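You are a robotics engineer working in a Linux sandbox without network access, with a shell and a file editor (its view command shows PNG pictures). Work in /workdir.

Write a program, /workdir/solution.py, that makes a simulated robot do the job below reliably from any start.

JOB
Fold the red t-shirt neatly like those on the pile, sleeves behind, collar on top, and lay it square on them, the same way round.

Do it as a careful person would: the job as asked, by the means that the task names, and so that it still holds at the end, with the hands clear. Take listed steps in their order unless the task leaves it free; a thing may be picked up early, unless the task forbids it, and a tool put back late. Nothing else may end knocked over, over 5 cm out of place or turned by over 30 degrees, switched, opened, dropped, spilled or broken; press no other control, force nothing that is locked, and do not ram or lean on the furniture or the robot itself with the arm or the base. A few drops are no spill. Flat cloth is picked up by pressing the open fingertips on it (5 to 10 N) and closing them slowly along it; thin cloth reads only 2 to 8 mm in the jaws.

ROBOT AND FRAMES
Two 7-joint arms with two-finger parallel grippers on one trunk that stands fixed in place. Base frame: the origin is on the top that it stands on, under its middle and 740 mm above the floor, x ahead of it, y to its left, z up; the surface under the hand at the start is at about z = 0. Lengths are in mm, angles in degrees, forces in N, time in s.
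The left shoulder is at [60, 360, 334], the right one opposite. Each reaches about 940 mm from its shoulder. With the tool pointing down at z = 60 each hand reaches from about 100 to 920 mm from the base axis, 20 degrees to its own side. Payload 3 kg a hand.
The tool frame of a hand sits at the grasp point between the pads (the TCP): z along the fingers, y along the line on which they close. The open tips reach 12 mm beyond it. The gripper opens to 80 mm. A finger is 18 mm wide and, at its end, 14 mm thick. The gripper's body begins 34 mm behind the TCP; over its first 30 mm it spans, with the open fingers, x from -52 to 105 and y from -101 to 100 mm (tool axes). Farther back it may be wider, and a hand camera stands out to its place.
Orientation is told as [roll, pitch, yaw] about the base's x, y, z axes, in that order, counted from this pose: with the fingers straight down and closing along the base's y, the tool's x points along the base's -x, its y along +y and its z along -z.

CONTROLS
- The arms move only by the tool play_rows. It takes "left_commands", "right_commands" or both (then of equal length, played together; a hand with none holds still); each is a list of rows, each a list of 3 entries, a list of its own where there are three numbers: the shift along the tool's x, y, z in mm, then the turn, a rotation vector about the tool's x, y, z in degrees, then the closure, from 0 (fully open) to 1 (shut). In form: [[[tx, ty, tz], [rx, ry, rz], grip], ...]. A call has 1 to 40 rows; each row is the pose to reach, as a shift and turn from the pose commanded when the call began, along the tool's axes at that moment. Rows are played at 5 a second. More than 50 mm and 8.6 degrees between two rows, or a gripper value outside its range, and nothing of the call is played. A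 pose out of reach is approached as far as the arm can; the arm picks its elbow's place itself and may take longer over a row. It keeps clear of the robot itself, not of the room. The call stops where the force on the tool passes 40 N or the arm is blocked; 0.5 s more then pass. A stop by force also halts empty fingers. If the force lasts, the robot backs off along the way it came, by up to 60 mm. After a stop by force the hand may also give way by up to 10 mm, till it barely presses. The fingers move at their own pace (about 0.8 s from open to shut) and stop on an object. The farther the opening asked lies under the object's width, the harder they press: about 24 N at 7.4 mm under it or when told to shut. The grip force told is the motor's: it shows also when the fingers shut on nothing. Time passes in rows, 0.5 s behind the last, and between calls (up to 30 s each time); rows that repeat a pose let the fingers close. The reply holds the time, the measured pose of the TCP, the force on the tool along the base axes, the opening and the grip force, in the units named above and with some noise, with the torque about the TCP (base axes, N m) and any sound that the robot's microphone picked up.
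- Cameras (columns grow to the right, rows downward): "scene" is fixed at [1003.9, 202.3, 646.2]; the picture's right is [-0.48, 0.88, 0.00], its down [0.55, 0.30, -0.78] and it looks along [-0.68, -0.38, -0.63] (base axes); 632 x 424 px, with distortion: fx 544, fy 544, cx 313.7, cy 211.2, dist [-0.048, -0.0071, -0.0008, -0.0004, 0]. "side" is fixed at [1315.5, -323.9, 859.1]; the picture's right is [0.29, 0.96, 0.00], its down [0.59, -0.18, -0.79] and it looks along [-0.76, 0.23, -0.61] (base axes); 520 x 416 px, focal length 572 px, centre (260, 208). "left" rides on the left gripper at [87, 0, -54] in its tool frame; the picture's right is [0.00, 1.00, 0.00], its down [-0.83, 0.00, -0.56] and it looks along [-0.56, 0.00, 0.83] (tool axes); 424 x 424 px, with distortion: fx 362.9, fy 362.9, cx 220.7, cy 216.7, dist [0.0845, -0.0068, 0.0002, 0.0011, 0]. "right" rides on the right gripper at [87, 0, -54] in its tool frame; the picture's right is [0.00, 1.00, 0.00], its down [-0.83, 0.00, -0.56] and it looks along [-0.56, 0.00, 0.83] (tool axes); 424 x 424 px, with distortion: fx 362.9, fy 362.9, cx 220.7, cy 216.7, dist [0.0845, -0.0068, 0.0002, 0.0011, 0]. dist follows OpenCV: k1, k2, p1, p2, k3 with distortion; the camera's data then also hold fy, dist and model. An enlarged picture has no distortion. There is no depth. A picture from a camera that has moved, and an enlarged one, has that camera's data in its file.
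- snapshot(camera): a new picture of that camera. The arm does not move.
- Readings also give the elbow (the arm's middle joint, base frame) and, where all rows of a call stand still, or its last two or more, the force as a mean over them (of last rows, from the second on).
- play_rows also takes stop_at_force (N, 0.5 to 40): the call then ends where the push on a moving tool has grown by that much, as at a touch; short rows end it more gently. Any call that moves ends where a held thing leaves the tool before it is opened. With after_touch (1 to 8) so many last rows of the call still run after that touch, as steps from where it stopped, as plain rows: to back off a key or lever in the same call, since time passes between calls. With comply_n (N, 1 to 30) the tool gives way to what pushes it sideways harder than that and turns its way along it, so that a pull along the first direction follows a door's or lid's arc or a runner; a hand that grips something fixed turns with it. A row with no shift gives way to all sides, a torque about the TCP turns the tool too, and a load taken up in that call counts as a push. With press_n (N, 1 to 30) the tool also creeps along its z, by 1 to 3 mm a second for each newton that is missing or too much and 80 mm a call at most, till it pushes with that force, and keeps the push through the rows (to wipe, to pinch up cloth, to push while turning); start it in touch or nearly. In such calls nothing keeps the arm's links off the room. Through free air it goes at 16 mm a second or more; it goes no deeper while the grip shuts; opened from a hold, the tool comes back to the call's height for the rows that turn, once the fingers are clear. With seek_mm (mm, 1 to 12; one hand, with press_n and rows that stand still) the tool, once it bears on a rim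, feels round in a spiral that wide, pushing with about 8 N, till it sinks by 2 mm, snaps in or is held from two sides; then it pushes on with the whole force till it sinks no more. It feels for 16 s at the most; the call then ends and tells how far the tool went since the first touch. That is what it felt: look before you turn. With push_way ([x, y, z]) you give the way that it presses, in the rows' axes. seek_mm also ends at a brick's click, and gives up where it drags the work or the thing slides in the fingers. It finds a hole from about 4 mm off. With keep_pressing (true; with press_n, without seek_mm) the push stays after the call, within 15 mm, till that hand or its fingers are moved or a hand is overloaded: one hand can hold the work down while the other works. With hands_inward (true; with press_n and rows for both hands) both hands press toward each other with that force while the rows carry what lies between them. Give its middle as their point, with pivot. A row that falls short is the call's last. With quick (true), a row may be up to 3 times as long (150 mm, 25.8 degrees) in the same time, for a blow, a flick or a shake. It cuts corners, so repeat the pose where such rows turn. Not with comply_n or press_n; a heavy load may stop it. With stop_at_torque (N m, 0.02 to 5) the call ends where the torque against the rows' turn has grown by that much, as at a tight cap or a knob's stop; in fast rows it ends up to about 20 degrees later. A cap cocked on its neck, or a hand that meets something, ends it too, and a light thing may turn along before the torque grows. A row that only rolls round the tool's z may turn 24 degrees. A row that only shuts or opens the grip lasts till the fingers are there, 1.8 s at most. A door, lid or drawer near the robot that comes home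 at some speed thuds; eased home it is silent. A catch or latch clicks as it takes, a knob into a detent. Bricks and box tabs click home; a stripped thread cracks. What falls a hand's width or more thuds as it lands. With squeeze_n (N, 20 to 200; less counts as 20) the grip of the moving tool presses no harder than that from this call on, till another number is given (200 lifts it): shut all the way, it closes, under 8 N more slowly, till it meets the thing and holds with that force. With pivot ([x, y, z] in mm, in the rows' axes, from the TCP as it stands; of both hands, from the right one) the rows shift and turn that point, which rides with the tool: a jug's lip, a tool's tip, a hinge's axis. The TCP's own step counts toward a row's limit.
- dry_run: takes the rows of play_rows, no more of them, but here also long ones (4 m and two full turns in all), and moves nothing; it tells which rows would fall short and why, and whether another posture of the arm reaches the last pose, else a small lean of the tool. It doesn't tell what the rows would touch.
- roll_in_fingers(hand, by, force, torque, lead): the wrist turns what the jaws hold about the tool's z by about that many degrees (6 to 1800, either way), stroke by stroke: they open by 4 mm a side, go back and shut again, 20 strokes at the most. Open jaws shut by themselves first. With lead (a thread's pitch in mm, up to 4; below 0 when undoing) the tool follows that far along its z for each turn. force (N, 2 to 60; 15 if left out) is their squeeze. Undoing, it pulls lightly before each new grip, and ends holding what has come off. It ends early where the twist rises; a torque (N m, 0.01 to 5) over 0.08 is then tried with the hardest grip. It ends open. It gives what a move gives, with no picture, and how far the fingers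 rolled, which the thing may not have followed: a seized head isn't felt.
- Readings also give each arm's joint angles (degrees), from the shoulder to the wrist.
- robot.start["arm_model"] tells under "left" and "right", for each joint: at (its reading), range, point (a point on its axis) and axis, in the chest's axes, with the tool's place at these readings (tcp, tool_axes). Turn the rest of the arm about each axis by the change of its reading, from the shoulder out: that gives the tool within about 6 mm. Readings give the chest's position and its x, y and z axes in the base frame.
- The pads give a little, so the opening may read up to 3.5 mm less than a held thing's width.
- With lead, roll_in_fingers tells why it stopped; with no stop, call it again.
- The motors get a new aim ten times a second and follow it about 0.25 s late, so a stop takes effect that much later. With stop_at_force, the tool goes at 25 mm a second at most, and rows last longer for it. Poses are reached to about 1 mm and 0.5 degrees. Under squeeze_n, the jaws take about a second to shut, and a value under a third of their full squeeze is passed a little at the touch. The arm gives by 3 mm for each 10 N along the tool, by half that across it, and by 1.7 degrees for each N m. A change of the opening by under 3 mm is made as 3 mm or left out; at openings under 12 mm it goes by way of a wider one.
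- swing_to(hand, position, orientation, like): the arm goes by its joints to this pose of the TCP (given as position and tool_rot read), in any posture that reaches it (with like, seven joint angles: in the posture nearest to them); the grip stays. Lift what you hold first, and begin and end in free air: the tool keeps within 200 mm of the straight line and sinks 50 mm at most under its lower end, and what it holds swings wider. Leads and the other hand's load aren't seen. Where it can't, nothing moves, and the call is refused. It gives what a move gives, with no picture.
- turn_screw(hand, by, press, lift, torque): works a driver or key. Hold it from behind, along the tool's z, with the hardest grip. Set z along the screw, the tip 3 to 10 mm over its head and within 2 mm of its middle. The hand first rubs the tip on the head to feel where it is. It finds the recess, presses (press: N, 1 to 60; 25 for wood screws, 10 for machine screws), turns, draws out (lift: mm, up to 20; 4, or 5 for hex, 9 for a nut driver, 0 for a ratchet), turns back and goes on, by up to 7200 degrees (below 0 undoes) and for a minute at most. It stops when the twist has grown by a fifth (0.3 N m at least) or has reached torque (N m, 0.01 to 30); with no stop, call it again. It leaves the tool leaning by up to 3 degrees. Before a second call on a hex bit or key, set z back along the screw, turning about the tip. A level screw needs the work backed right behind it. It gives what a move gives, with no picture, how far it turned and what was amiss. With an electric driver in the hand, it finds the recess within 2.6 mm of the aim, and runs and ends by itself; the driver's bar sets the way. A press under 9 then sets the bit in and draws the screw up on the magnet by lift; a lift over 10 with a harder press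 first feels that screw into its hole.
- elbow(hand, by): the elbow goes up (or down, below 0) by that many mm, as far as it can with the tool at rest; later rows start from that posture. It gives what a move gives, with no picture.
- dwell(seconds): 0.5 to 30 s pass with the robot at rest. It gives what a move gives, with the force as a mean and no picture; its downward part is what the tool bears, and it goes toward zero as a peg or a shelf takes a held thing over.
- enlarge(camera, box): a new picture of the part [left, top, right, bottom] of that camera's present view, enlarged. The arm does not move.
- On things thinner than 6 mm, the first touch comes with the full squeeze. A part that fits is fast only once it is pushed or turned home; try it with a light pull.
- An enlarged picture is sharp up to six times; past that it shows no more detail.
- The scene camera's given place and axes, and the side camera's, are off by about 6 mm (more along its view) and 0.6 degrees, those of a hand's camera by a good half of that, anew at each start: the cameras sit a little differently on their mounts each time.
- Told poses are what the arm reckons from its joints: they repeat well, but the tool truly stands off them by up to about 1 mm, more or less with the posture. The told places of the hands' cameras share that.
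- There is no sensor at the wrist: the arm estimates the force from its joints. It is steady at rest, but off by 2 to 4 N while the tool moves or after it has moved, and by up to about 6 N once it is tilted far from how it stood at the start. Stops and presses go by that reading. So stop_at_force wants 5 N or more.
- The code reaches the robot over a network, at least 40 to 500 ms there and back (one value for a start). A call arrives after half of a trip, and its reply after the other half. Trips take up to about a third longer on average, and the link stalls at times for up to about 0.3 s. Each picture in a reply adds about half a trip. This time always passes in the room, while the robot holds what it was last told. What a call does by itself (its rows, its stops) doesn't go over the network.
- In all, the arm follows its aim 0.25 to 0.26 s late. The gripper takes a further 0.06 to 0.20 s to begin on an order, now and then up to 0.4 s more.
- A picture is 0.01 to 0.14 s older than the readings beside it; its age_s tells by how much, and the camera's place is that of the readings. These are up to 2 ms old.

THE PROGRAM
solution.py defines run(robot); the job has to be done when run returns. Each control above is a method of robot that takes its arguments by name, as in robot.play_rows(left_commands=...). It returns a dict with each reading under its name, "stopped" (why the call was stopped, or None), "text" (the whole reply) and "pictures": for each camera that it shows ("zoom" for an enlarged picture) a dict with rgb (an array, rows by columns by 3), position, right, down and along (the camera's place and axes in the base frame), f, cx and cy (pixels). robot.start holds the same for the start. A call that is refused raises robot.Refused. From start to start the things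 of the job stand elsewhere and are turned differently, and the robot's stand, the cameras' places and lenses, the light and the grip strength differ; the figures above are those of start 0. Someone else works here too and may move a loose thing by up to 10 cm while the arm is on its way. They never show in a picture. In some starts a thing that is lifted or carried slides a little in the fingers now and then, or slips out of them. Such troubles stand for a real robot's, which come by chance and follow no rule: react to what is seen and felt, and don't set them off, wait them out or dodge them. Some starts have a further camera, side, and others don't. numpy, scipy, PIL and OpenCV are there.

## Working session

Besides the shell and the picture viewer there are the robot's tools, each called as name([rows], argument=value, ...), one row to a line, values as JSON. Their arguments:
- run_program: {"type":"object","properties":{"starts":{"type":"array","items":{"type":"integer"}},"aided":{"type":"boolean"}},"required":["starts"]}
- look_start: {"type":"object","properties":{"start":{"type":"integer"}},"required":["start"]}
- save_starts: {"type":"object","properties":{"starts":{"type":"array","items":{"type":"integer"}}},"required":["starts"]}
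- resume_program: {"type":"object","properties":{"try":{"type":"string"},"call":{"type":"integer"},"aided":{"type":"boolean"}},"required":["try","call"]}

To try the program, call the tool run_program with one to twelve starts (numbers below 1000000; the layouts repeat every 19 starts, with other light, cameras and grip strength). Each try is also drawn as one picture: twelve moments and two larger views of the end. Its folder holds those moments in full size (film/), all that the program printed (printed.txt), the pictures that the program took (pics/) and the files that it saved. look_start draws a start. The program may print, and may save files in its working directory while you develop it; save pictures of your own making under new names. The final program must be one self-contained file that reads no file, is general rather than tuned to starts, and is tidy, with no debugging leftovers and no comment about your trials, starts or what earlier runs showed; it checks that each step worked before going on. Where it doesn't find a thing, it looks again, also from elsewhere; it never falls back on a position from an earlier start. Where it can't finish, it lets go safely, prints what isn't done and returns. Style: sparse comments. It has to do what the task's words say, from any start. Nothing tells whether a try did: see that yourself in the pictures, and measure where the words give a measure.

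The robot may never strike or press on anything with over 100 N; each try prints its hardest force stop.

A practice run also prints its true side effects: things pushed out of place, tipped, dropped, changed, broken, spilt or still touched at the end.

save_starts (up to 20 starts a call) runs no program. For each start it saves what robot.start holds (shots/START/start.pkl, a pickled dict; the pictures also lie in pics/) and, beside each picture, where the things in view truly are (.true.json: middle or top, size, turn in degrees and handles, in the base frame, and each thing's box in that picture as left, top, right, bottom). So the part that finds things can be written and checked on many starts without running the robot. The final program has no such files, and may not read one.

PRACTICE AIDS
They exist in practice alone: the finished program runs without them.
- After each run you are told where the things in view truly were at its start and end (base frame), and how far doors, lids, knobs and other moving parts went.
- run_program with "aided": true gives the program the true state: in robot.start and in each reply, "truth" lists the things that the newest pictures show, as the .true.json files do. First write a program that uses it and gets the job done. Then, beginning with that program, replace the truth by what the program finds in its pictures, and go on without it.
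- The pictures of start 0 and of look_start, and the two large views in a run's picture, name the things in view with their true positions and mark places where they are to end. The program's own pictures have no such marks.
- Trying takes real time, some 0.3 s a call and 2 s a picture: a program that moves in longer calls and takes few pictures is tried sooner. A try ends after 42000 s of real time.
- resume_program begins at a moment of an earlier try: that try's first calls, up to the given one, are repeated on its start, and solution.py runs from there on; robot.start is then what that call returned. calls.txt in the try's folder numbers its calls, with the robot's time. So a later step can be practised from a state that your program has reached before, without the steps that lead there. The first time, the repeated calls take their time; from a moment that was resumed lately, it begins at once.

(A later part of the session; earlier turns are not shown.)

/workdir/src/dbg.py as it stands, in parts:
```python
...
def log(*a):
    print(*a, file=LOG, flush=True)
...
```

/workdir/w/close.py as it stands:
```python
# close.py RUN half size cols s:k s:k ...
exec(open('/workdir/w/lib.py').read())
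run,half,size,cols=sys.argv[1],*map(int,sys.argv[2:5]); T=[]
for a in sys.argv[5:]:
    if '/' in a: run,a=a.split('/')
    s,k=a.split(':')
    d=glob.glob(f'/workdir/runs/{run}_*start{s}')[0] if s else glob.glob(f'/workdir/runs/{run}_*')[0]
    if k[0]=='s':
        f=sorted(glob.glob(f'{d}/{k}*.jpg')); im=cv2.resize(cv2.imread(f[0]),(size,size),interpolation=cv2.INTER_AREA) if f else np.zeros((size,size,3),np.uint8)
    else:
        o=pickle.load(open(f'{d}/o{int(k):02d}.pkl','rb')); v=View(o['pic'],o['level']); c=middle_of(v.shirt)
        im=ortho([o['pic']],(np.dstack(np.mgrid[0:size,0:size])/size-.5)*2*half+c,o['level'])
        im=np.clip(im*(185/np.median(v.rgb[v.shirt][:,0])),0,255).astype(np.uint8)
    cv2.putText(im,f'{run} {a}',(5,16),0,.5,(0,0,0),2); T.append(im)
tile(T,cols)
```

run_program(starts=[29,37,40,20,22,24,25,26,27,28,32,36], aided=true)

```text
start 29: the program ran to its end; ended at 567 s after 207 calls; force stops 2, the hardest at 60 N; side effects: none; picture: runs/016_start29/film.png
truly, at the start (base frame, mm): small red t-shirt middle [337.0, 8.0, 22.0], its own corners (two of the hem, then the upper outer ends) [[335.0, -47.0, 3.0], [333.0, 15.0, 2.0], [407.0, 10.0, 1.0], [214.0, 20.0, 2.0]], the middle of its top edge [325.0, 65.0, 2.0], 22% lying open; folded blue t-shirt middle [659.0, -278.0, 31.0], turned 47.0 degrees; folded green t-shirt middle [658.0, -282.0, 10.0], turned 44.0 degrees; yellow lead middle [448.0, -384.0, 11.0]; red lead middle [507.0, -443.0, 11.0]; cable board middle [456.0, -435.0, 4.0], turned -45.0 degrees; yellow plug middle [347.0, -454.0, 15.0], turned -45.0 degrees
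truly, at the end (base frame, mm): small red t-shirt middle [292.0, -239.0, 9.0], its own corners (two of the hem, then the upper outer ends) [[261.0, 15.0, 2.0], [117.0, -131.0, 6.0], [401.0, -340.0, 13.0], [499.0, -230.0, 13.0]], the middle of its top edge [315.0, -409.0, 2.0], 62% lying open; red plug middle [407.0, -514.0, 15.0], turned -45.0 degrees; red plug middle [436.0, -544.0, 15.0], turned -45.0 degrees; yellow plug middle [377.0, -484.0, 15.0], turned -45.0 degrees; yellow plug middle [347.0, -455.0, 15.0], turned -45.0 degrees; cable board middle [456.0, -435.0, 4.0], turned -45.0 degrees; red lead middle [507.0, -443.0, 11.0]; yellow lead middle [448.0, -384.0, 11.0]; folded blue t-shirt middle [674.0, -293.0, 31.0], turned 47.0 degrees; folded green t-shirt middle [660.0, -284.0, 10.0], turned 44.0 degrees
Not done: the red shirt does not lie neatly folded on the pile (budget).

start 37: the program ran to its end; ended at 531 s after 189 calls; force stops 5, the hardest at 67 N; side effects: none; picture: runs/016_start37/film.png
truly, at the start (base frame, mm): small red t-shirt middle [356.0, -17.0, 22.0], its own corners (two of the hem, then the upper outer ends) [[357.0, -73.0, 3.0], [352.0, -11.0, 2.0], [426.0, -12.0, 1.0], [233.0, -11.0, 2.0]], the middle of its top edge [342.0, 39.0, 2.0], 22% lying open; folded blue t-shirt middle [647.0, -268.0, 31.0], turned 46.0 degrees; folded green t-shirt middle [646.0, -272.0, 10.0], turned 44.0 degrees; yellow lead middle [448.0, -384.0, 11.0]; red lead middle [507.0, -443.0, 11.0]; cable board middle [456.0, -435.0, 4.0], turned -45.0 degrees
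truly, at the end (base frame, mm): small red t-shirt middle [309.0, -68.0, 5.0], its own corners (two of the hem, then the upper outer ends) [[571.0, -113.0, 2.0], [361.0, -297.0, 9.0], [81.0, -166.0, 1.0], [379.0, 128.0, 1.0]], the middle of its top edge [217.0, -1.0, 11.0], 85% lying open; red plug middle [407.0, -514.0, 15.0], turned -45.0 degrees; red plug middle [436.0, -544.0, 15.0], turned -45.0 degrees; yellow plug middle [377.0, -484.0, 15.0], turned -45.0 degrees; yellow plug middle [347.0, -455.0, 15.0], turned -45.0 degrees; cable board middle [456.0, -435.0, 4.0], turned -45.0 degrees; red lead middle [507.0, -443.0, 11.0]; yellow lead middle [448.0, -384.0, 11.0]; folded blue t-shirt middle [648.0, -269.0, 31.0], turned 45.0 degrees; folded green t-shirt middle [647.0, -272.0, 10.0], turned 43.0 degrees
Not done: the red shirt does not lie neatly folded on the pile (budget).

start 40: the program ran to its end; ended at 494 s after 182 calls; force stops 0; side effects: none; picture: runs/016_start40/film.png
truly, at the start (base frame, mm): small red t-shirt middle [326.0, 18.0, 22.0], its own corners (two of the hem, then the upper outer ends) [[320.0, -37.0, 3.0], [323.0, 25.0, 2.0], [396.0, 15.0, 1.0], [204.0, 39.0, 2.0]], the middle of its top edge [319.0, 76.0, 2.0], 22% lying open; folded blue t-shirt middle [647.0, -268.0, 31.0], turned 46.0 degrees; folded green t-shirt middle [646.0, -272.0, 10.0], turned 44.0 degrees; yellow lead middle [448.0, -384.0, 11.0]; red lead middle [507.0, -443.0, 11.0]; cable board middle [456.0, -435.0, 4.0], turned -45.0 degrees; yellow plug middle [347.0, -454.0, 15.0], turned -45.0 degrees; yellow plug middle [377.0, -484.0, 15.0], turned -45.0 degrees; red plug middle [407.0, -514.0, 15.0], turned -45.0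 degrees; red plug middle [436.0, -544.0, 15.0], turned -45.0 degrees
truly, at the end (base frame, mm): small red t-shirt middle [669.0, -295.0, 55.0], its own corners (two of the hem, then the upper outer ends) [[594.0, -250.0, 50.0], [635.0, -203.0, 51.0], [697.0, -239.0, 50.0], [605.0, -353.0, 62.0]], the middle of its top edge [600.0, -213.0, 43.0], 27% lying open; red plug middle [407.0, -514.0, 15.0], turned -45.0 degrees; red plug middle [436.0, -544.0, 15.0], turned -45.0 degrees; yellow plug middle [377.0, -484.0, 15.0], turned -45.0 degrees; yellow plug middle [347.0, -455.0, 15.0], turned -45.0 degrees; cable board middle [456.0, -435.0, 4.0], turned -45.0 degrees; red lead middle [507.0, -443.0, 11.0]; yellow lead middle [448.0, -384.0, 11.0]; folded blue t-shirt middle [678.0, -305.0, 31.0], turned 44.0 degrees; folded green t-shirt middle [651.0, -277.0, 10.0], turned 43.0 degrees

start 20: the program ran to its end; ended at 301 s after 128 calls; force stops 1, the hardest at 50 N; side effects: none; picture: runs/016_start20/film.png
truly, at the start (base frame, mm): small red t-shirt middle [573.0, 31.0, 22.0], its own corners (two of the hem, then the upper outer ends) [[526.0, 1.0, 3.0], [576.0, 37.0, 2.0], [614.0, -26.0, 1.0], [514.0, 139.0, 2.0]], the middle of its top edge [614.0, 72.0, 2.0], 22% lying open; folded blue t-shirt middle [618.0, -347.0, 31.0], turned 1.0 degrees; yellow lead middle [395.0, -288.0, 11.0]; folded green t-shirt middle [615.0, -349.0, 10.0], turned -1.0 degrees; cable board middle [365.0, -330.0, 4.0], turned -90.0 degrees; red lead middle [395.0, -372.0, 11.0]; green lead middle [395.0, 428.0, 11.0]; yellow plug middle [274.0, -267.0, 15.0], turned -90.0 degrees; green plug middle [274.0, 407.0, 15.0], turned -90.0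 degrees; lead board middle [365.0, 470.0, 4.0], turned -90.0 degrees; blue lead middle [395.0, 512.0, 11.0]; green plug middle [274.0, 449.0, 15.0], turned -90.0 degrees
truly, at the end (base frame, mm): small red t-shirt middle [616.0, -350.0, 55.0], its own corners (two of the hem, then the upper outer ends) [[598.0, -275.0, 49.0], [634.0, -278.0, 52.0], [586.0, -316.0, 50.0], [654.0, -315.0, 62.0]], the middle of its top edge [605.0, -236.0, 43.0], 27% lying open; blue lead middle [395.0, 512.0, 11.0]; green lead middle [395.0, 428.0, 11.0]; lead board middle [365.0, 470.0, 4.0], turned -90.0 degrees; red lead middle [395.0, -372.0, 11.0]; blue plug middle [272.0, 491.0, 15.0], turned -90.0 degrees; blue plug middle [272.0, 533.0, 15.0], turned -90.0 degrees; green plug middle [274.0, 449.0, 15.0], turned -90.0 degrees; green plug middle [274.0, 407.0, 15.0], turned -90.0 degrees; red plug middle [274.0, -393.0, 15.0], turned -90.0 degrees; cable board middle [365.0, -330.0, 4.0], turned -90.0 degrees; red plug middle [274.0, -351.0, 15.0], turned -90.0 degrees; yellow lead middle [395.0, -288.0, 11.0]; folded blue t-shirt middle [618.0, -347.0, 31.0], turned 1.0 degrees; folded green t-shirt middle [615.0, -349.0, 10.0], turned -1.0 degrees; yellow plug middle [274.0, -309.0, 15.0], turned -90.0 degrees

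start 22: the program ran to its end; ended at 560 s after 198 calls; force stops 1, the hardest at 66 N; side effects: none; picture: runs/016_start22/film.png
truly, at the start (base frame, mm): small red t-shirt middle [569.0, -19.0, 22.0], its own corners (two of the hem, then the upper outer ends) [[519.0, -44.0, 3.0], [573.0, -13.0, 2.0], [604.0, -80.0, 1.0], [521.0, 94.0, 2.0]], the middle of its top edge [614.0, 17.0, 2.0], 22% lying open; folded blue t-shirt middle [568.0, -447.0, 31.0], turned 1.0 degrees; green lead middle [345.0, 328.0, 11.0]; folded green t-shirt middle [565.0, -449.0, 10.0], turned -1.0 degrees; blue lead middle [345.0, 412.0, 11.0]; lead board middle [315.0, 370.0, 4.0], turned -90.0 degrees; yellow lead middle [345.0, -388.0, 11.0]; green plug middle [224.0, 307.0, 15.0], turned -90.0 degrees; red lead middle [345.0, -472.0, 11.0]; green plug middle [224.0, 349.0, 15.0], turned -90.0 degrees
truly, at the end (base frame, mm): small red t-shirt middle [435.0, -74.0, 5.0], its own corners (two of the hem, then the upper outer ends) [[170.0, 6.0, 2.0], [422.0, 189.0, 12.0], [580.0, -31.0, 26.0], [385.0, -270.0, 1.0]], the middle of its top edge [555.0, -218.0, 2.0], 89% lying open; red lead middle [345.0, -472.0, 11.0]; folded blue t-shirt middle [568.0, -447.0, 31.0], turned 1.0 degrees; blue lead middle [345.0, 412.0, 11.0]; yellow lead middle [345.0, -388.0, 11.0]; folded green t-shirt middle [565.0, -449.0, 10.0], turned -1.0 degrees; cable board middle [315.0, -430.0, 4.0], turned -90.0 degrees; lead board middle [315.0, 370.0, 4.0], turned -90.0 degrees; green lead middle [345.0, 328.0, 11.0]; red plug middle [224.0, -451.0, 15.0], turned -90.0 degrees; blue plug middle [222.0, 433.0, 15.0], turned -90.0 degrees; yellow plug middle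 [224.0, -409.0, 15.0], turned -90.0 degrees; blue plug middle [222.0, 391.0, 15.0], turned -90.0 degrees; yellow plug middle [224.0, -367.0, 15.0], turned -90.0 degrees; green plug middle [224.0, 349.0, 15.0], turned -90.0 degrees; green plug middle [224.0, 307.0, 15.0], turned -90.0 degrees
Not done: the red shirt does not lie neatly folded on the pile (budget).

start 24: the program ran to its end; ended at 654 s after 269 calls; force stops 2, the hardest at 53 N; side effects: none; picture: runs/016_start24/film.png
truly, at the start (base frame, mm): small red t-shirt middle [584.0, 42.0, 22.0], its own corners (two of the hem, then the upper outer ends) [[534.0, 18.0, 3.0], [588.0, 48.0, 2.0], [617.0, -20.0, 1.0], [538.0, 156.0, 2.0]], the middle of its top edge [629.0, 78.0, 2.0], 22% lying open; folded blue t-shirt middle [568.0, -397.0, 31.0], turned 1.0 degrees; green lead middle [345.0, 378.0, 11.0]; folded green t-shirt middle [565.0, -399.0, 10.0], turned -1.0 degrees; blue lead middle [345.0, 462.0, 11.0]; lead board middle [315.0, 420.0, 4.0], turned -90.0 degrees; green plug middle [224.0, 357.0, 15.0], turned -90.0 degrees; yellow lead middle [345.0, -338.0, 11.0]
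truly, at the end (base frame, mm): small red t-shirt middle [576.0, -406.0, 56.0], its own corners (two of the hem, then the upper outer ends) [[539.0, -327.0, 54.0], [618.0, -323.0, 56.0], [638.0, -420.0, 61.0], [527.0, -417.0, 53.0]], the middle of its top edge [588.0, -295.0, 43.0], 26% lying open; blue lead middle [345.0, 462.0, 11.0]; red lead middle [345.0, -422.0, 11.0]; folded blue t-shirt middle [568.0, -397.0, 31.0], turned 1.0 degrees; green lead middle [345.0, 378.0, 11.0]; lead board middle [315.0, 420.0, 4.0], turned -90.0 degrees; folded green t-shirt middle [565.0, -399.0, 10.0], turned -1.0 degrees; cable board middle [315.0, -380.0, 4.0], turned -90.0 degrees; yellow lead middle [345.0, -338.0, 11.0]; blue plug middle [222.0, 483.0, 15.0], turned -90.0 degrees; red plug middle [224.0, -443.0, 15.0], turned -90.0 degrees; blue plug middle [222.0, 441.0, 15.0], turned -90.0 degrees; red plug middle [224.0, -401.0, 15.0], turned -90.0 degrees; green plug middle [224.0, 399.0, 15.0], turned -90.0 degrees; yellow plug middle [224.0, -359.0, 15.0], turned -90.0 degrees; green plug middle [224.0, 357.0, 15.0], turned -90.0 degrees

start 25: the program ran to its end; ended at 547 s after 217 calls; force stops 1, the hardest at 49 N; side effects: none; picture: runs/016_start25/film.png
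truly, at the start (base frame, mm): small red t-shirt middle [547.0, -208.0, 22.0], its own corners (two of the hem, then the upper outer ends) [[501.0, -239.0, 3.0], [550.0, -202.0, 2.0], [590.0, -264.0, 1.0], [485.0, -102.0, 2.0]], the middle of its top edge [587.0, -166.0, 2.0], 22% lying open; folded blue t-shirt middle [568.0, -547.0, 31.0], turned 1.0 degrees; folded green t-shirt middle [565.0, -549.0, 10.0], turned -1.0 degrees; yellow lead middle [345.0, -488.0, 11.0]; cable board middle [315.0, -530.0, 4.0], turned -90.0 degrees; red lead middle [345.0, -572.0, 11.0]; green lead middle [345.0, 228.0, 11.0]; yellow plug middle [224.0, -467.0, 15.0], turned -90.0 degrees; yellow plug middle [224.0, -509.0, 15.0], turned -90.0 degrees; blue lead middle [345.0, 312.0, 11.0]
truly, at the end (base frame, mm): small red t-shirt middle [350.0, -118.0, 14.0], its own corners (two of the hem, then the upper outer ends) [[452.0, -328.0, 13.0], [567.0, -123.0, 2.0], [349.0, -128.0, 43.0], [379.0, 10.0, 3.0]], the middle of its top edge [169.0, -14.0, 2.0], 44% lying open; yellow lead middle [345.0, -488.0, 11.0]; red lead middle [345.0, -572.0, 11.0]; folded blue t-shirt middle [568.0, -547.0, 31.0], turned 1.0 degrees; cable board middle [315.0, -530.0, 4.0], turned -90.0 degrees; folded green t-shirt middle [565.0, -549.0, 10.0], turned -1.0 degrees; yellow plug middle [224.0, -509.0, 15.0], turned -90.0 degrees; yellow plug middle [224.0, -467.0, 15.0], turned -90.0 degrees; blue lead middle [345.0, 312.0, 11.0]; red plug middle [224.0, -551.0, 15.0], turned -90.0 degrees; red plug middle [224.0, -593.0, 15.0], turned -90.0 degrees; blue plug middle [222.0, 333.0, 15.0], turned -90.0 degrees; lead board middle [315.0, 270.0, 4.0], turned -90.0 degrees; green lead middle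 [345.0, 228.0, 11.0]; blue plug middle [222.0, 291.0, 15.0], turned -90.0 degrees; green plug middle [224.0, 249.0, 15.0], turned -90.0 degrees
Not done: the red shirt does not lie neatly folded on the pile (budget).

start 26: the program ran to its end; ended at 529 s after 217 calls; force stops 1, the hardest at 53 N; side effects: none; picture: runs/016_start26/film.png
truly, at the start (base frame, mm): small red t-shirt middle [585.0, -89.0, 22.0], its own corners (two of the hem, then the upper outer ends) [[531.0, -103.0, 3.0], [590.0, -85.0, 2.0], [605.0, -157.0, 1.0], [564.0, 32.0, 2.0]], the middle of its top edge [636.0, -64.0, 2.0], 22% lying open; yellow lead middle [395.0, -488.0, 11.0]; folded blue t-shirt middle [621.0, -550.0, 31.0], turned 3.0 degrees; folded green t-shirt middle [617.0, -551.0, 10.0], turned 0.0 degrees; red lead middle [395.0, -572.0, 11.0]; cable board middle [365.0, -530.0, 4.0], turned -90.0 degrees; green lead middle [395.0, 228.0, 11.0]; yellow plug middle [274.0, -467.0, 15.0], turned -90.0 degrees; yellow plug middle [274.0, -509.0, 15.0], turned -90.0 degrees; red plug middle [274.0, -551.0, 15.0], turned -90.0 degrees; blue lead middle [395.0, 312.0, 11.0]; lead board middle [365.0, 270.0, 4.0], turned -90.0 degrees; red plug middle [274.0, -593.0, 15.0], turned -90.0 degrees; green plug middle [274.0, 207.0, 15.0], turned -90.0 degrees; green plug middle [274.0, 249.0, 15.0], turned -90.0 degrees
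truly, at the end (base frame, mm): small red t-shirt middle [480.0, -68.0, 10.0], its own corners (two of the hem, then the upper outer ends) [[488.0, -166.0, 2.0], [430.0, -314.0, 2.0], [247.0, -61.0, 9.0], [692.0, 77.0, 20.0]], the middle of its top edge [458.0, 95.0, 2.0], 60% lying open; yellow lead middle [395.0, -488.0, 11.0]; red lead middle [395.0, -572.0, 11.0]; cable board middle [365.0, -530.0, 4.0], turned -90.0 degrees; yellow plug middle [274.0, -509.0, 15.0], turned -90.0 degrees; yellow plug middle [274.0, -467.0, 15.0], turned -90.0 degrees; red plug middle [274.0, -551.0, 15.0], turned -90.0 degrees; folded blue t-shirt middle [621.0, -550.0, 31.0], turned 3.0 degrees; red plug middle [274.0, -593.0, 15.0], turned -90.0 degrees; blue lead middle [395.0, 312.0, 11.0]; folded green t-shirt middle [617.0, -551.0, 10.0], turned 0.0 degrees; blue plug middle [272.0, 333.0, 15.0], turned -90.0 degrees; lead board middle [365.0, 270.0, 4.0], turned -90.0 degrees; blue plug middle [272.0, 291.0, 15.0], turned -90.0 degrees; green lead middle [395.0, 228.0, 11.0]; green plug middle [274.0, 249.0, 15.0], turned -90.0 degrees
Not done: the red shirt does not lie neatly folded on the pile (budget).

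start 27: the program ran to its end; ended at 271 s after 106 calls; force stops 0; side effects: none; picture: runs/016_start27/film.png
truly, at the start (base frame, mm): small red t-shirt middle [547.0, -96.0, 22.0], its own corners (two of the hem, then the upper outer ends) [[494.0, -114.0, 3.0], [551.0, -90.0, 2.0], [573.0, -160.0, 1.0], [514.0, 23.0, 2.0]], the middle of its top edge [596.0, -65.0, 2.0], 22% lying open; green lead middle [395.0, 228.0, 11.0]; blue lead middle [395.0, 312.0, 11.0]; lead board middle [365.0, 270.0, 4.0], turned -90.0 degrees; yellow lead middle [395.0, -488.0, 11.0]; yellow plug middle [274.0, -467.0, 15.0], turned -90.0 degrees; cable board middle [365.0, -530.0, 4.0], turned -90.0 degrees; green plug middle [274.0, 207.0, 15.0], turned -90.0 degrees; yellow plug middle [274.0, -509.0, 15.0], turned -90.0 degrees; red lead middle [395.0, -572.0, 11.0]; folded blue t-shirt middle [619.0, -557.0, 31.0], turned 1.0 degrees; green plug middle [274.0, 249.0, 15.0], turned -90.0 degrees; blue plug middle [272.0, 291.0, 15.0], turned -90.0 degrees; folded green t-shirt middle [616.0, -558.0, 10.0], turned -1.0 degrees; red plug middle [274.0, -551.0, 15.0], turned -90.0 degrees
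truly, at the end (base frame, mm): small red t-shirt middle [618.0, -556.0, 57.0], its own corners (two of the hem, then the upper outer ends) [[583.0, -478.0, 56.0], [667.0, -488.0, 63.0], [668.0, -556.0, 50.0], [564.0, -561.0, 54.0]], the middle of its top edge [610.0, -450.0, 47.0], 24% lying open; yellow lead middle [395.0, -488.0, 11.0]; red lead middle [395.0, -572.0, 11.0]; cable board middle [365.0, -530.0, 4.0], turned -90.0 degrees; yellow plug middle [274.0, -509.0, 15.0], turned -90.0 degrees; yellow plug middle [274.0, -467.0, 15.0], turned -90.0 degrees; red plug middle [274.0, -551.0, 15.0], turned -90.0 degrees; folded blue t-shirt middle [619.0, -557.0, 31.0], turned 1.0 degrees; red plug middle [274.0, -593.0, 15.0], turned -90.0 degrees; blue lead middle [395.0, 312.0, 11.0]; folded green t-shirt middle [616.0, -558.0, 10.0], turned -1.0 degrees; blue plug middle [272.0, 333.0, 15.0], turned -90.0 degrees; lead board middle [365.0, 270.0, 4.0], turned -90.0 degrees; blue plug middle [272.0, 291.0, 15.0], turned -90.0 degrees; green lead middle [395.0, 228.0, 11.0]; green plug middle [274.0, 249.0, 15.0], turned -90.0 degrees

start 28: the program ran to its end; ended at 491 s after 193 calls; force stops 0; side effects: none; picture: runs/016_start28/film.png
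truly, at the start (base frame, mm): small red t-shirt middle [582.0, -169.0, 22.0], its own corners (two of the hem, then the upper outer ends) [[533.0, -195.0, 3.0], [586.0, -163.0, 2.0], [618.0, -230.0, 1.0], [533.0, -56.0, 2.0]], the middle of its top edge [626.0, -132.0, 2.0], 22% lying open; yellow lead middle [395.0, -488.0, 11.0]; cable board middle [365.0, -530.0, 4.0], turned -90.0 degrees; folded blue t-shirt middle [621.0, -556.0, 31.0], turned 0.0 degrees; red lead middle [395.0, -572.0, 11.0]; yellow plug middle [274.0, -467.0, 15.0], turned -90.0 degrees; folded green t-shirt middle [618.0, -557.0, 10.0], turned -3.0 degrees; yellow plug middle [274.0, -509.0, 15.0], turned -90.0 degrees; red plug middle [274.0, -551.0, 15.0], turned -90.0 degrees; red plug middle [274.0, -593.0, 15.0], turned -90.0 degrees; green lead middle [395.0, 228.0, 11.0]; lead board middle [365.0, 270.0, 4.0], turned -90.0 degrees
truly, at the end (base frame, mm): small red t-shirt middle [627.0, -557.0, 57.0], its own corners (two of the hem, then the upper outer ends) [[595.0, -471.0, 58.0], [654.0, -485.0, 60.0], [698.0, -572.0, 60.0], [664.0, -520.0, 76.0]], the middle of its top edge [638.0, -449.0, 43.0], 24% lying open; yellow lead middle [395.0, -488.0, 11.0]; red lead middle [395.0, -572.0, 11.0]; cable board middle [365.0, -530.0, 4.0], turned -90.0 degrees; yellow plug middle [274.0, -509.0, 15.0], turned -90.0 degrees; yellow plug middle [274.0, -467.0, 15.0], turned -90.0 degrees; red plug middle [274.0, -551.0, 15.0], turned -90.0 degrees; folded blue t-shirt middle [621.0, -556.0, 31.0], turned 0.0 degrees; red plug middle [274.0, -593.0, 15.0], turned -90.0 degrees; blue lead middle [395.0, 312.0, 11.0]; folded green t-shirt middle [618.0, -557.0, 10.0], turned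 -3.0 degrees; blue plug middle [272.0, 333.0, 15.0], turned -90.0 degrees; lead board middle [365.0, 270.0, 4.0], turned -90.0 degrees; blue plug middle [272.0, 291.0, 15.0], turned -90.0 degrees; green lead middle [395.0, 228.0, 11.0]; green plug middle [274.0, 249.0, 15.0], turned -90.0 degrees

start 32: the program ran to its end; ended at 384 s after 143 calls; force stops 0; side effects: none; picture: runs/016_start32/film.png
truly, at the start (base frame, mm): small red t-shirt middle [550.0, -97.0, 22.0], its own corners (two of the hem, then the upper outer ends) [[494.0, -100.0, 3.0], [556.0, -93.0, 2.0], [556.0, -167.0, 1.0], [553.0, 26.0, 2.0]], the middle of its top edge [605.0, -82.0, 2.0], 22% lying open; yellow lead middle [345.0, -488.0, 11.0]; folded blue t-shirt middle [568.0, -547.0, 31.0], turned 1.0 degrees; green lead middle [345.0, 228.0, 11.0]; folded green t-shirt middle [565.0, -549.0, 10.0], turned -1.0 degrees; cable board middle [315.0, -530.0, 4.0], turned -90.0 degrees; red lead middle [345.0, -572.0, 11.0]; blue lead middle [345.0, 312.0, 11.0]; lead board middle [315.0, 270.0, 4.0], turned -90.0 degrees; yellow plug middle [224.0, -467.0, 15.0], turned -90.0 degrees; yellow plug middle [224.0, -509.0, 15.0], turned -90.0 degrees; green plug middle [224.0, 207.0, 15.0], turned -90.0 degrees
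truly, at the end (base frame, mm): small red t-shirt middle [565.0, -555.0, 55.0], its own corners (two of the hem, then the upper outer ends) [[519.0, -459.0, 51.0], [599.0, -454.0, 50.0], [641.0, -563.0, 62.0], [489.0, -571.0, 58.0]], the middle of its top edge [563.0, -442.0, 46.0], 27% lying open; yellow lead middle [345.0, -488.0, 11.0]; red lead middle [345.0, -572.0, 11.0]; folded blue t-shirt middle [568.0, -547.0, 31.0], turned 1.0 degrees; cable board middle [315.0, -530.0, 4.0], turned -90.0 degrees; folded green t-shirt middle [565.0, -549.0, 10.0], turned -1.0 degrees; yellow plug middle [224.0, -509.0, 15.0], turned -90.0 degrees; yellow plug middle [224.0, -467.0, 15.0], turned -90.0 degrees; blue lead middle [345.0, 312.0, 11.0]; red plug middle [224.0, -551.0, 15.0], turned -90.0 degrees; red plug middle [224.0, -593.0, 15.0], turned -90.0 degrees; blue plug middle [222.0, 333.0, 15.0], turned -90.0 degrees; lead board middle [315.0, 270.0, 4.0], turned -90.0 degrees; green lead middle [345.0, 228.0, 11.0]; blue plug middle [222.0, 291.0, 15.0], turned -90.0 degrees; green plug middle [224.0, 249.0, 15.0], turned -90.0 degrees

start 36: the program ran to its end; ended at 441 s after 170 calls; force stops 1, the hardest at 64 N; side effects: none; picture: runs/016_start36/film.png
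truly, at the start (base frame, mm): small red t-shirt middle [539.0, -141.0, 22.0], its own corners (two of the hem, then the upper outer ends) [[485.0, -155.0, 3.0], [544.0, -136.0, 2.0], [560.0, -208.0, 1.0], [517.0, -20.0, 2.0]], the middle of its top edge [590.0, -115.0, 2.0], 22% lying open; folded blue t-shirt middle [568.0, -497.0, 31.0], turned 1.0 degrees; folded green t-shirt middle [565.0, -499.0, 10.0], turned -1.0 degrees; yellow lead middle [345.0, -438.0, 11.0]; green lead middle [345.0, 278.0, 11.0]; red lead middle [345.0, -522.0, 11.0]; cable board middle [315.0, -480.0, 4.0], turned -90.0 degrees; lead board middle [315.0, 320.0, 4.0], turned -90.0 degrees
truly, at the end (base frame, mm): small red t-shirt middle [568.0, -507.0, 55.0], its own corners (two of the hem, then the upper outer ends) [[549.0, -411.0, 57.0], [597.0, -422.0, 52.0], [658.0, -488.0, 56.0], [492.0, -523.0, 51.0]], the middle of its top edge [566.0, -397.0, 49.0], 25% lying open; red lead middle [345.0, -522.0, 11.0]; folded blue t-shirt middle [568.0, -497.0, 31.0], turned 1.0 degrees; yellow lead middle [345.0, -438.0, 11.0]; cable board middle [315.0, -480.0, 4.0], turned -90.0 degrees; folded green t-shirt middle [565.0, -499.0, 10.0], turned -1.0 degrees; blue lead middle [345.0, 362.0, 11.0]; red plug middle [224.0, -501.0, 15.0], turned -90.0 degrees; yellow plug middle [224.0, -459.0, 15.0], turned -90.0 degrees; red plug middle [224.0, -543.0, 15.0], turned -90.0 degrees; yellow plug middle [224.0, -417.0, 15.0], turned -90.0 degrees; lead board middle [315.0, 320.0, 4.0], turned -90.0 degrees; blue plug middle [222.0, 383.0, 15.0], turned -90.0 degrees; green lead middle [345.0, 278.0, 11.0]; blue plug middle [222.0, 341.0, 15.0], turned -90.0 degrees; green plug middle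 [224.0, 299.0, 15.0], turned -90.0 degrees
```

```bash
cd /workdir; cat > w/brief.py <<'E'
import sys,glob,re
for d in sorted(glob.glob(f'/workdir/runs/{sys.argv[1]}_*'),key=lambda d:int(d.split('start')[-1])):
    out=[]; k=0
    for l in open(d+'/log.txt'):
        if l.startswith('== look'): k=l.split()[2]
        elif l.startswith('>> carry'): out.append(f"{k}{l.split()[2][:4]}")
        elif l.startswith('>> slide'): out.append(f'{k}slide')
        elif 'carry failed' in l or 'slide failed' in l: out[-1]+='X'
        elif 'left the tool' in l: out[-1]+='(slip)'
        elif 'leant' in l: out[-1]+='(LEANT)'
        elif 'passed its limit' in l: out[-1]+='(%sN)'%re.search(r'at (\d+) N',l).group(1)
        elif '!![' in l and 'out of reach' in l: out[-1]+='(r)'
        elif 'UNTIDY' in l: out.append('['+l.split('UNTIDY')[1].strip()[-22:]+']')
        elif l.startswith('DONE'): out.append('DONE')
    print(d.split('start')[-1]+':',*out)
E
python w/brief.py 016; for s in 20 22 24 25 26 27 28 29 32 36 37 40; do echo "-- $s"; grep -E '^   (side|strip|meas)|UNTIDY' runs/016_start$s/log.txt | tr -d ' ' | cut -c1-130; done
```

```text
20: 5hang 6hang 7ends 8shou 10hem(50N) 11fold 12fold 13halv(LEANT) 15slide 17stac DONE
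22: 5hang 6hang 7ends 9hem 10shou 11foldX 12fold 13foldX 14fold [re not folded straight] 16hang 17hang 18ends 20corn 21corn 22hem(66N) 24shou
24: 5hang 6hang 7ends 8shou 10hem 12fold 13fold 14halv [lded shirt is not neat] 16hang 17hang 18ends 19shou 20corn 21corn 22shou(53N) 24hem(50N) 26fold 27fold 28halv(r)(r)(r) 30slide 32stac DONE
25: 5hang 6hang(r)(r)(r)X 8hang 9ends(49N) 11corn 12corn 13shou 14hem 15fold 16fold 17halvX(r) 18halv(r)X 19halv(r)(r)X [ not be folded in half] 21hang 22hangX 23hang 24endsX 25ends
26: 5hang 6hang 7endsX 8ends 10shou 12hem(53N) 14fold 16fold 17halv 19slide 21stac [lded shirt is not neat] 23hang 24hang(r)(r)(r)X 26hang 27endsX 28ends
27: 5hang 6hang 7shou 8hem 9fold 10fold 11halv 13slide 15stac DONE
28: 5hang 6shou 7corn 8corn 9shou 11hem 13shou 15hem 17fold 18foldX 19fold 20halvX 21halv 23slide 25stac DONE
29: 5hang 6hang 7ends(48N) 8shou 10corn 11hem 12shou 14fold 15fold(60N) 16halv [lded shirt is not neat] 18hang 19hangX 20hang 21ends 23corn 24corn(r)
32: 5hang 6hang 7ends 8corn 9shou 10hem 11fold 12foldX 13fold 14halv 16slide 18stac DONE
36: 5hang 6hang 7ends 8corn 9shou(64N) 11hem 13shou 15hem 17fold 18fold 19halv 21slide 23stac DONE
37: 5hang 6hang(51N) 7ends(48N)(r)(r) 8shou(67N) 10fold 11fold(54N) 12halvX 13halv(r)(r)(r)(r)(r)(r)(r)X(r)(r)(r) 15slide [lded shirt is not neat] 17hang 18hang 19ends 20shou(53N)
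40: 5hang 6hang 7shou 9hem 11shou 13shou 15hem 17fold 18fold 19halv 21slide 23stac 24slide 25slide DONE
-- 20
side1[662,104]197[[-160,158],[-159,160],[-153,203],[-214,242],[-142,145]]
side-1[660,105]195[[-157,84],[-159,84],[-158,82],[-224,79],[-146,72]]
strip[450,42]-162[180,432]0.94[[-80,88],[-88,89],[-89,87],[-88,89],[-88,88]]
measured[584,88]19[189,217]0.921bulge3True2856.0[[-94,93],[-92,94],[-90,91],[-88,88]]
measured[607,-80]90[194,226]0.929bulge1True2772.0[[-96,96],[-95,95],[-93,93],[-91,90]]
measured[612,-343]94[190,227]0.938bulge3True2396.0[[-93,94],[-89,92],[-91,92],[-94,94]]
-- 22
side1[634,48]194[[-153,151],[-148,155],[-149,195],[-194,242],[-172,167]]
side1[632,59]197[[-158,127],[-153,145],[-149,200],[-192,224],[-174,165]]
side-1[629,54]192[[-157,102],[-158,65],[-205,73],[-212,68],[-162,63]]
side-1[628,56]193[[-150,102],[-158,66],[-198,72],[-195,66],[-161,62]]
strip[415,28]-170[188,435]0.806[[-84,79],[-93,57],[-91,69],[-86,70],[-82,68]]
!!UNTIDYthesidesarenotfoldedstraight
-- 24
side1[210,-20]19[[-156,161],[-157,156],[-197,156],[-208,184],[-159,161]]
side-1[212,-23]19[[-159,73],[-160,79],[-201,78],[-212,77],[-159,76]]
strip[420,37]15[165,438]0.942[[-77,80],[-82,81],[-79,81],[-80,81],[-79,82]]
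measured[282,3]-166[166,227]0.917bulge1True2888.0[[-83,81],[-80,83],[-82,79],[-81,72]]
!!UNTIDYthefoldedshirtisnotneat
side1[207,-35]22[[-156,156],[-156,158],[-157,157],[-197,196],[-174,163]]
side-1[208,-31]19[[-156,76],[-158,84],[-203,80],[-203,75],[-171,71]]
strip[417,29]14[177,437]0.893[[-87,88],[-88,87],[-85,82],[-83,78],[-81,75]]
measured[287,-2]-165[176,213]0.877bulge2True2924.0[[-86,88],[-88,87],[-84,81],[-72,77]]
measured[558,-127]93[179,229]0.874bulge4True2616.0[[-84,87],[-88,88],[-85,81],[-60,81]]
measured[570,-394]89[179,227]0.892bulge4True2376.0[[-78,86],[-88,86],[-87,87],[-74,80]]
-- 25
side1[608,-135]167[[-157,159],[-160,159],[-154,157],[-189,184],[-161,150]]
side-1[609,-139]164[[-152,75],[-161,86],[-197,87],[-199,80],[-165,72]]
strip[403,-76]165[177,440]0.903[[-79,71],[-84,82],[-87,87],[-85,86],[-83,81]]
measured[409,-79]-15[176,422]0.898bulge4True0.0[[-79,81],[-85,85],[-87,86],[-69,81]]
strip[409,-79]165[176,422]0.898[[-79,70],[-83,83],[-86,86],[-81,85],[-81,81]]
measured[410,-78]-15[178,428]0.894bulge4True0.0[[-79,81],[-86,87],[-86,88],[-68,81]]
strip[410,-78]165[178,428]0.894[[-79,72],[-84,82],[-88,88],[-83,86],[-82,82]]
measured[409,-79]-15[178,427]0.895bulge4True0.0[[-79,81],[-86,87],[-87,87],[-68,81]]
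!!UNTIDYtheshirtcouldnotbefoldedinhalf
-- 26
side1[247,-18]350[[-161,156],[-160,159],[-160,161],[-205,195],[-158,172]]
side-1[242,-17]350[[-158,78],[-159,79],[-160,78],[-206,75],[-159,76]]
strip[451,-69]-14[174,447]0.924[[-83,86],[-86,84],[-84,83],[-81,82],[-78,85]]
measured[301,-35]166[175,229]0.899bulge3True3228.0[[-87,87],[-85,84],[-83,85],[-83,75]]
measured[606,-286]92[177,232]0.909bulge1True3140.0[[-86,88],[-86,85],[-85,85],[-86,73]]
measured[626,-549]91[171,232]0.927bulge1True2648.0[[-80,82],[-83,81],[-84,84],[-83,83]]
!!UNTIDYthefoldedshirtisnotneat
-- 27
side1[659,-122]168[[-147,150],[-156,156],[-158,158],[-190,221],[-167,173]]
side-1[661,-122]167[[-146,62],[-158,82],[-163,86],[-195,87],[-174,84]]
strip[443,-48]165[178,426]0.901[[-68,69],[-86,87],[-84,86],[-85,88],[-81,85]]
measured[568,-82]-17[182,214]0.882bulge6True3052.0[[-90,91],[-86,87],[-85,81],[-81,79]]
measured[610,-291]91[181,215]0.891bulge6True2624.0[[-89,89],[-86,88],[-83,83],[-78,76]]
measured[615,-547]92[178,220]0.887bulge7True1952.0[[-88,86],[-84,88],[-81,86],[-79,73]]
-- 28
side1[245,-19]347[[-163,160],[-161,161],[-159,203],[-194,244],[-164,165]]
side-1[242,-1]343[[-158,73],[-159,81],[-160,86],[-195,85],[-165,86]]
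side-1[243,-4]343[[-147,73],[-159,82],[-161,87],[-186,86],[-163,87]]
strip[456,-77]-16[177,428]0.899[[-61,79],[-83,85],[-87,87],[-83,86],[-80,87]]
measured[449,-73]163[181,421]0.887bulge7True0.0[[-90,80],[-87,85],[-88,90],[-82,74]]
strip[449,-73]-17[181,421]0.887[[-64,79],[-85,87],[-86,88],[-81,88],[-80,90]]
measured[318,-41]165[180,219]0.889bulge8True2648.0[[-90,90],[-85,86],[-86,78],[-87,81]]
measured[616,-287]92[181,222]0.888bulge5True2376.0[[-91,89],[-85,87],[-82,78],[-82,82]]
measured[625,-547]87[175,223]0.898bulge7True1860.0[[-87,86],[-86,82],[-83,76],[-85,77]]
-- 29
side1[490,-242]136[[-162,159],[-159,160],[-186,159],[-222,191],[-172,163]]
side-1[489,-243]136[[-158,83],[-158,82],[-188,82],[-221,81],[-169,82]]
strip[335,-91]135[208,440]0.882[[-98,87],[-100,87],[-103,88],[-99,102],[-96,96]]
measured[430,-187]-39[213,229]0.873bulge14True2932.0[[-95,104],[-91,105],[-103,105],[-82,103]]
!!UNTIDYthefoldedshirtisnotneat
-- 32
side1[612,-120]164[[-158,159],[-158,159],[-173,160],[-209,197],[-160,171]]
side-1[612,-119]163[[-157,86],[-160,87],[-201,76],[-212,69],[-160,66]]
side-1[615,-117]164[[-149,82],[-159,85],[-189,77],[-196,73],[-152,71]]
strip[410,-52]164[177,438]0.911[[-80,88],[-85,86],[-87,83],[-85,81],[-82,78]]
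measured[546,-84]-15[186,226]0.902bulge2True2740.0[[-89,86],[-93,92],[-93,92],[-92,80]]
measured[560,-281]90[186,224]0.902bulge2True1936.0[[-88,84],[-92,90],[-92,92],[-92,76]]
measured[564,-545]92[189,223]0.89bulge4True1824.0[[-86,83],[-91,91],[-91,93],[-93,85]]
-- 36
side1[233,38]338[[-159,160],[-162,162],[-174,162],[-207,209],[-166,166]]
side-1[223,34]339[[-155,74],[-160,78],[-159,79],[-202,80],[-168,80]]
strip[426,-51]-27[175,430]0.941[[-85,87],[-87,85],[-85,83],[-84,85],[-83,86]]
measured[301,13]149[185,230]0.908bulge3True3044.0[[-90,89],[-90,89],[-90,88],[-92,89]]
measured[557,-230]93[180,222]0.913bulge3True2644.0[[-87,83],[-86,88],[-86,84],[-88,83]]
measured[569,-499]89[179,216]0.918bulge4True2176.0[[-85,81],[-84,86],[-87,83],[-88,84]]
-- 37
side1[479,-249]130[[-137,161],[-155,153],[-192,149],[-228,213],[-167,170]]
side-1[487,-234]133[[-149,70],[-161,81],[-196,91],[-232,96],[-167,95]]
strip[348,-72]134[183,434]0.849[[-46,71],[-73,80],[-88,86],[-90,89],[-89,90]]
measured[348,-74]-46[186,431]0.848bulge5False0.0[[-88,83],[-88,92],[-88,86],[-75,62]]
strip[348,-74]134[186,431]0.848[[-52,71],[-76,82],[-90,90],[-92,92],[-89,91]]
measured[447,-144]-35[185,228]0.856bulge3True1304.0[[-90,90],[-88,92],[-88,92],[-88,89]]
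measured[460,-88]130[188,221]0.853bulge5True904.0[[-87,91],[-87,91],[-88,93],[-92,91]]
!!UNTIDYthefoldedshirtisnotneat
-- 40
side1[512,-217]136[[-159,157],[-159,162],[-157,201],[-185,198],[-167,163]]
side-1[511,-219]135[[-157,69],[-157,81],[-157,82],[-190,82],[-167,79]]
strip[355,-71]134[187,438]0.931[[-90,80],[-91,90],[-91,90],[-88,90],[-89,91]]
measured[444,-167]-47[188,228]0.897bulge3True2764.0[[-93,94],[-90,92],[-89,91],[-84,93]]
measured[469,-91]136[183,224]0.902bulge3True2548.0[[-90,91],[-90,90],[-86,89],[-84,89]]
measured[670,-283]128[183,223]0.903bulge4True2104.0[[-86,90],[-88,90],[-87,87],[-82,91]]
measured[669,-287]129[188,220]0.912bulge3True2140.0[[-88,91],[-89,93],[-92,91],[-90,92]]
measured[670,-288]130[188,217]0.921bulge4True2036.0[[-89,90],[-89,93],[-91,93],[-88,92]]
```

```bash
cd /workdir; python w/close.py 016 160 330 6 20:18 24:33 26:22 27:16 28:26 32:19 20:s18 24:s33 26:s22 27:s16 28:s26 32:s19 36:24 40:24 40:26 29:17 37:14 24:15 36:s24 40:s24 40:s26 29:s17 37:s14 24:s15
```

```text
(no output)
```

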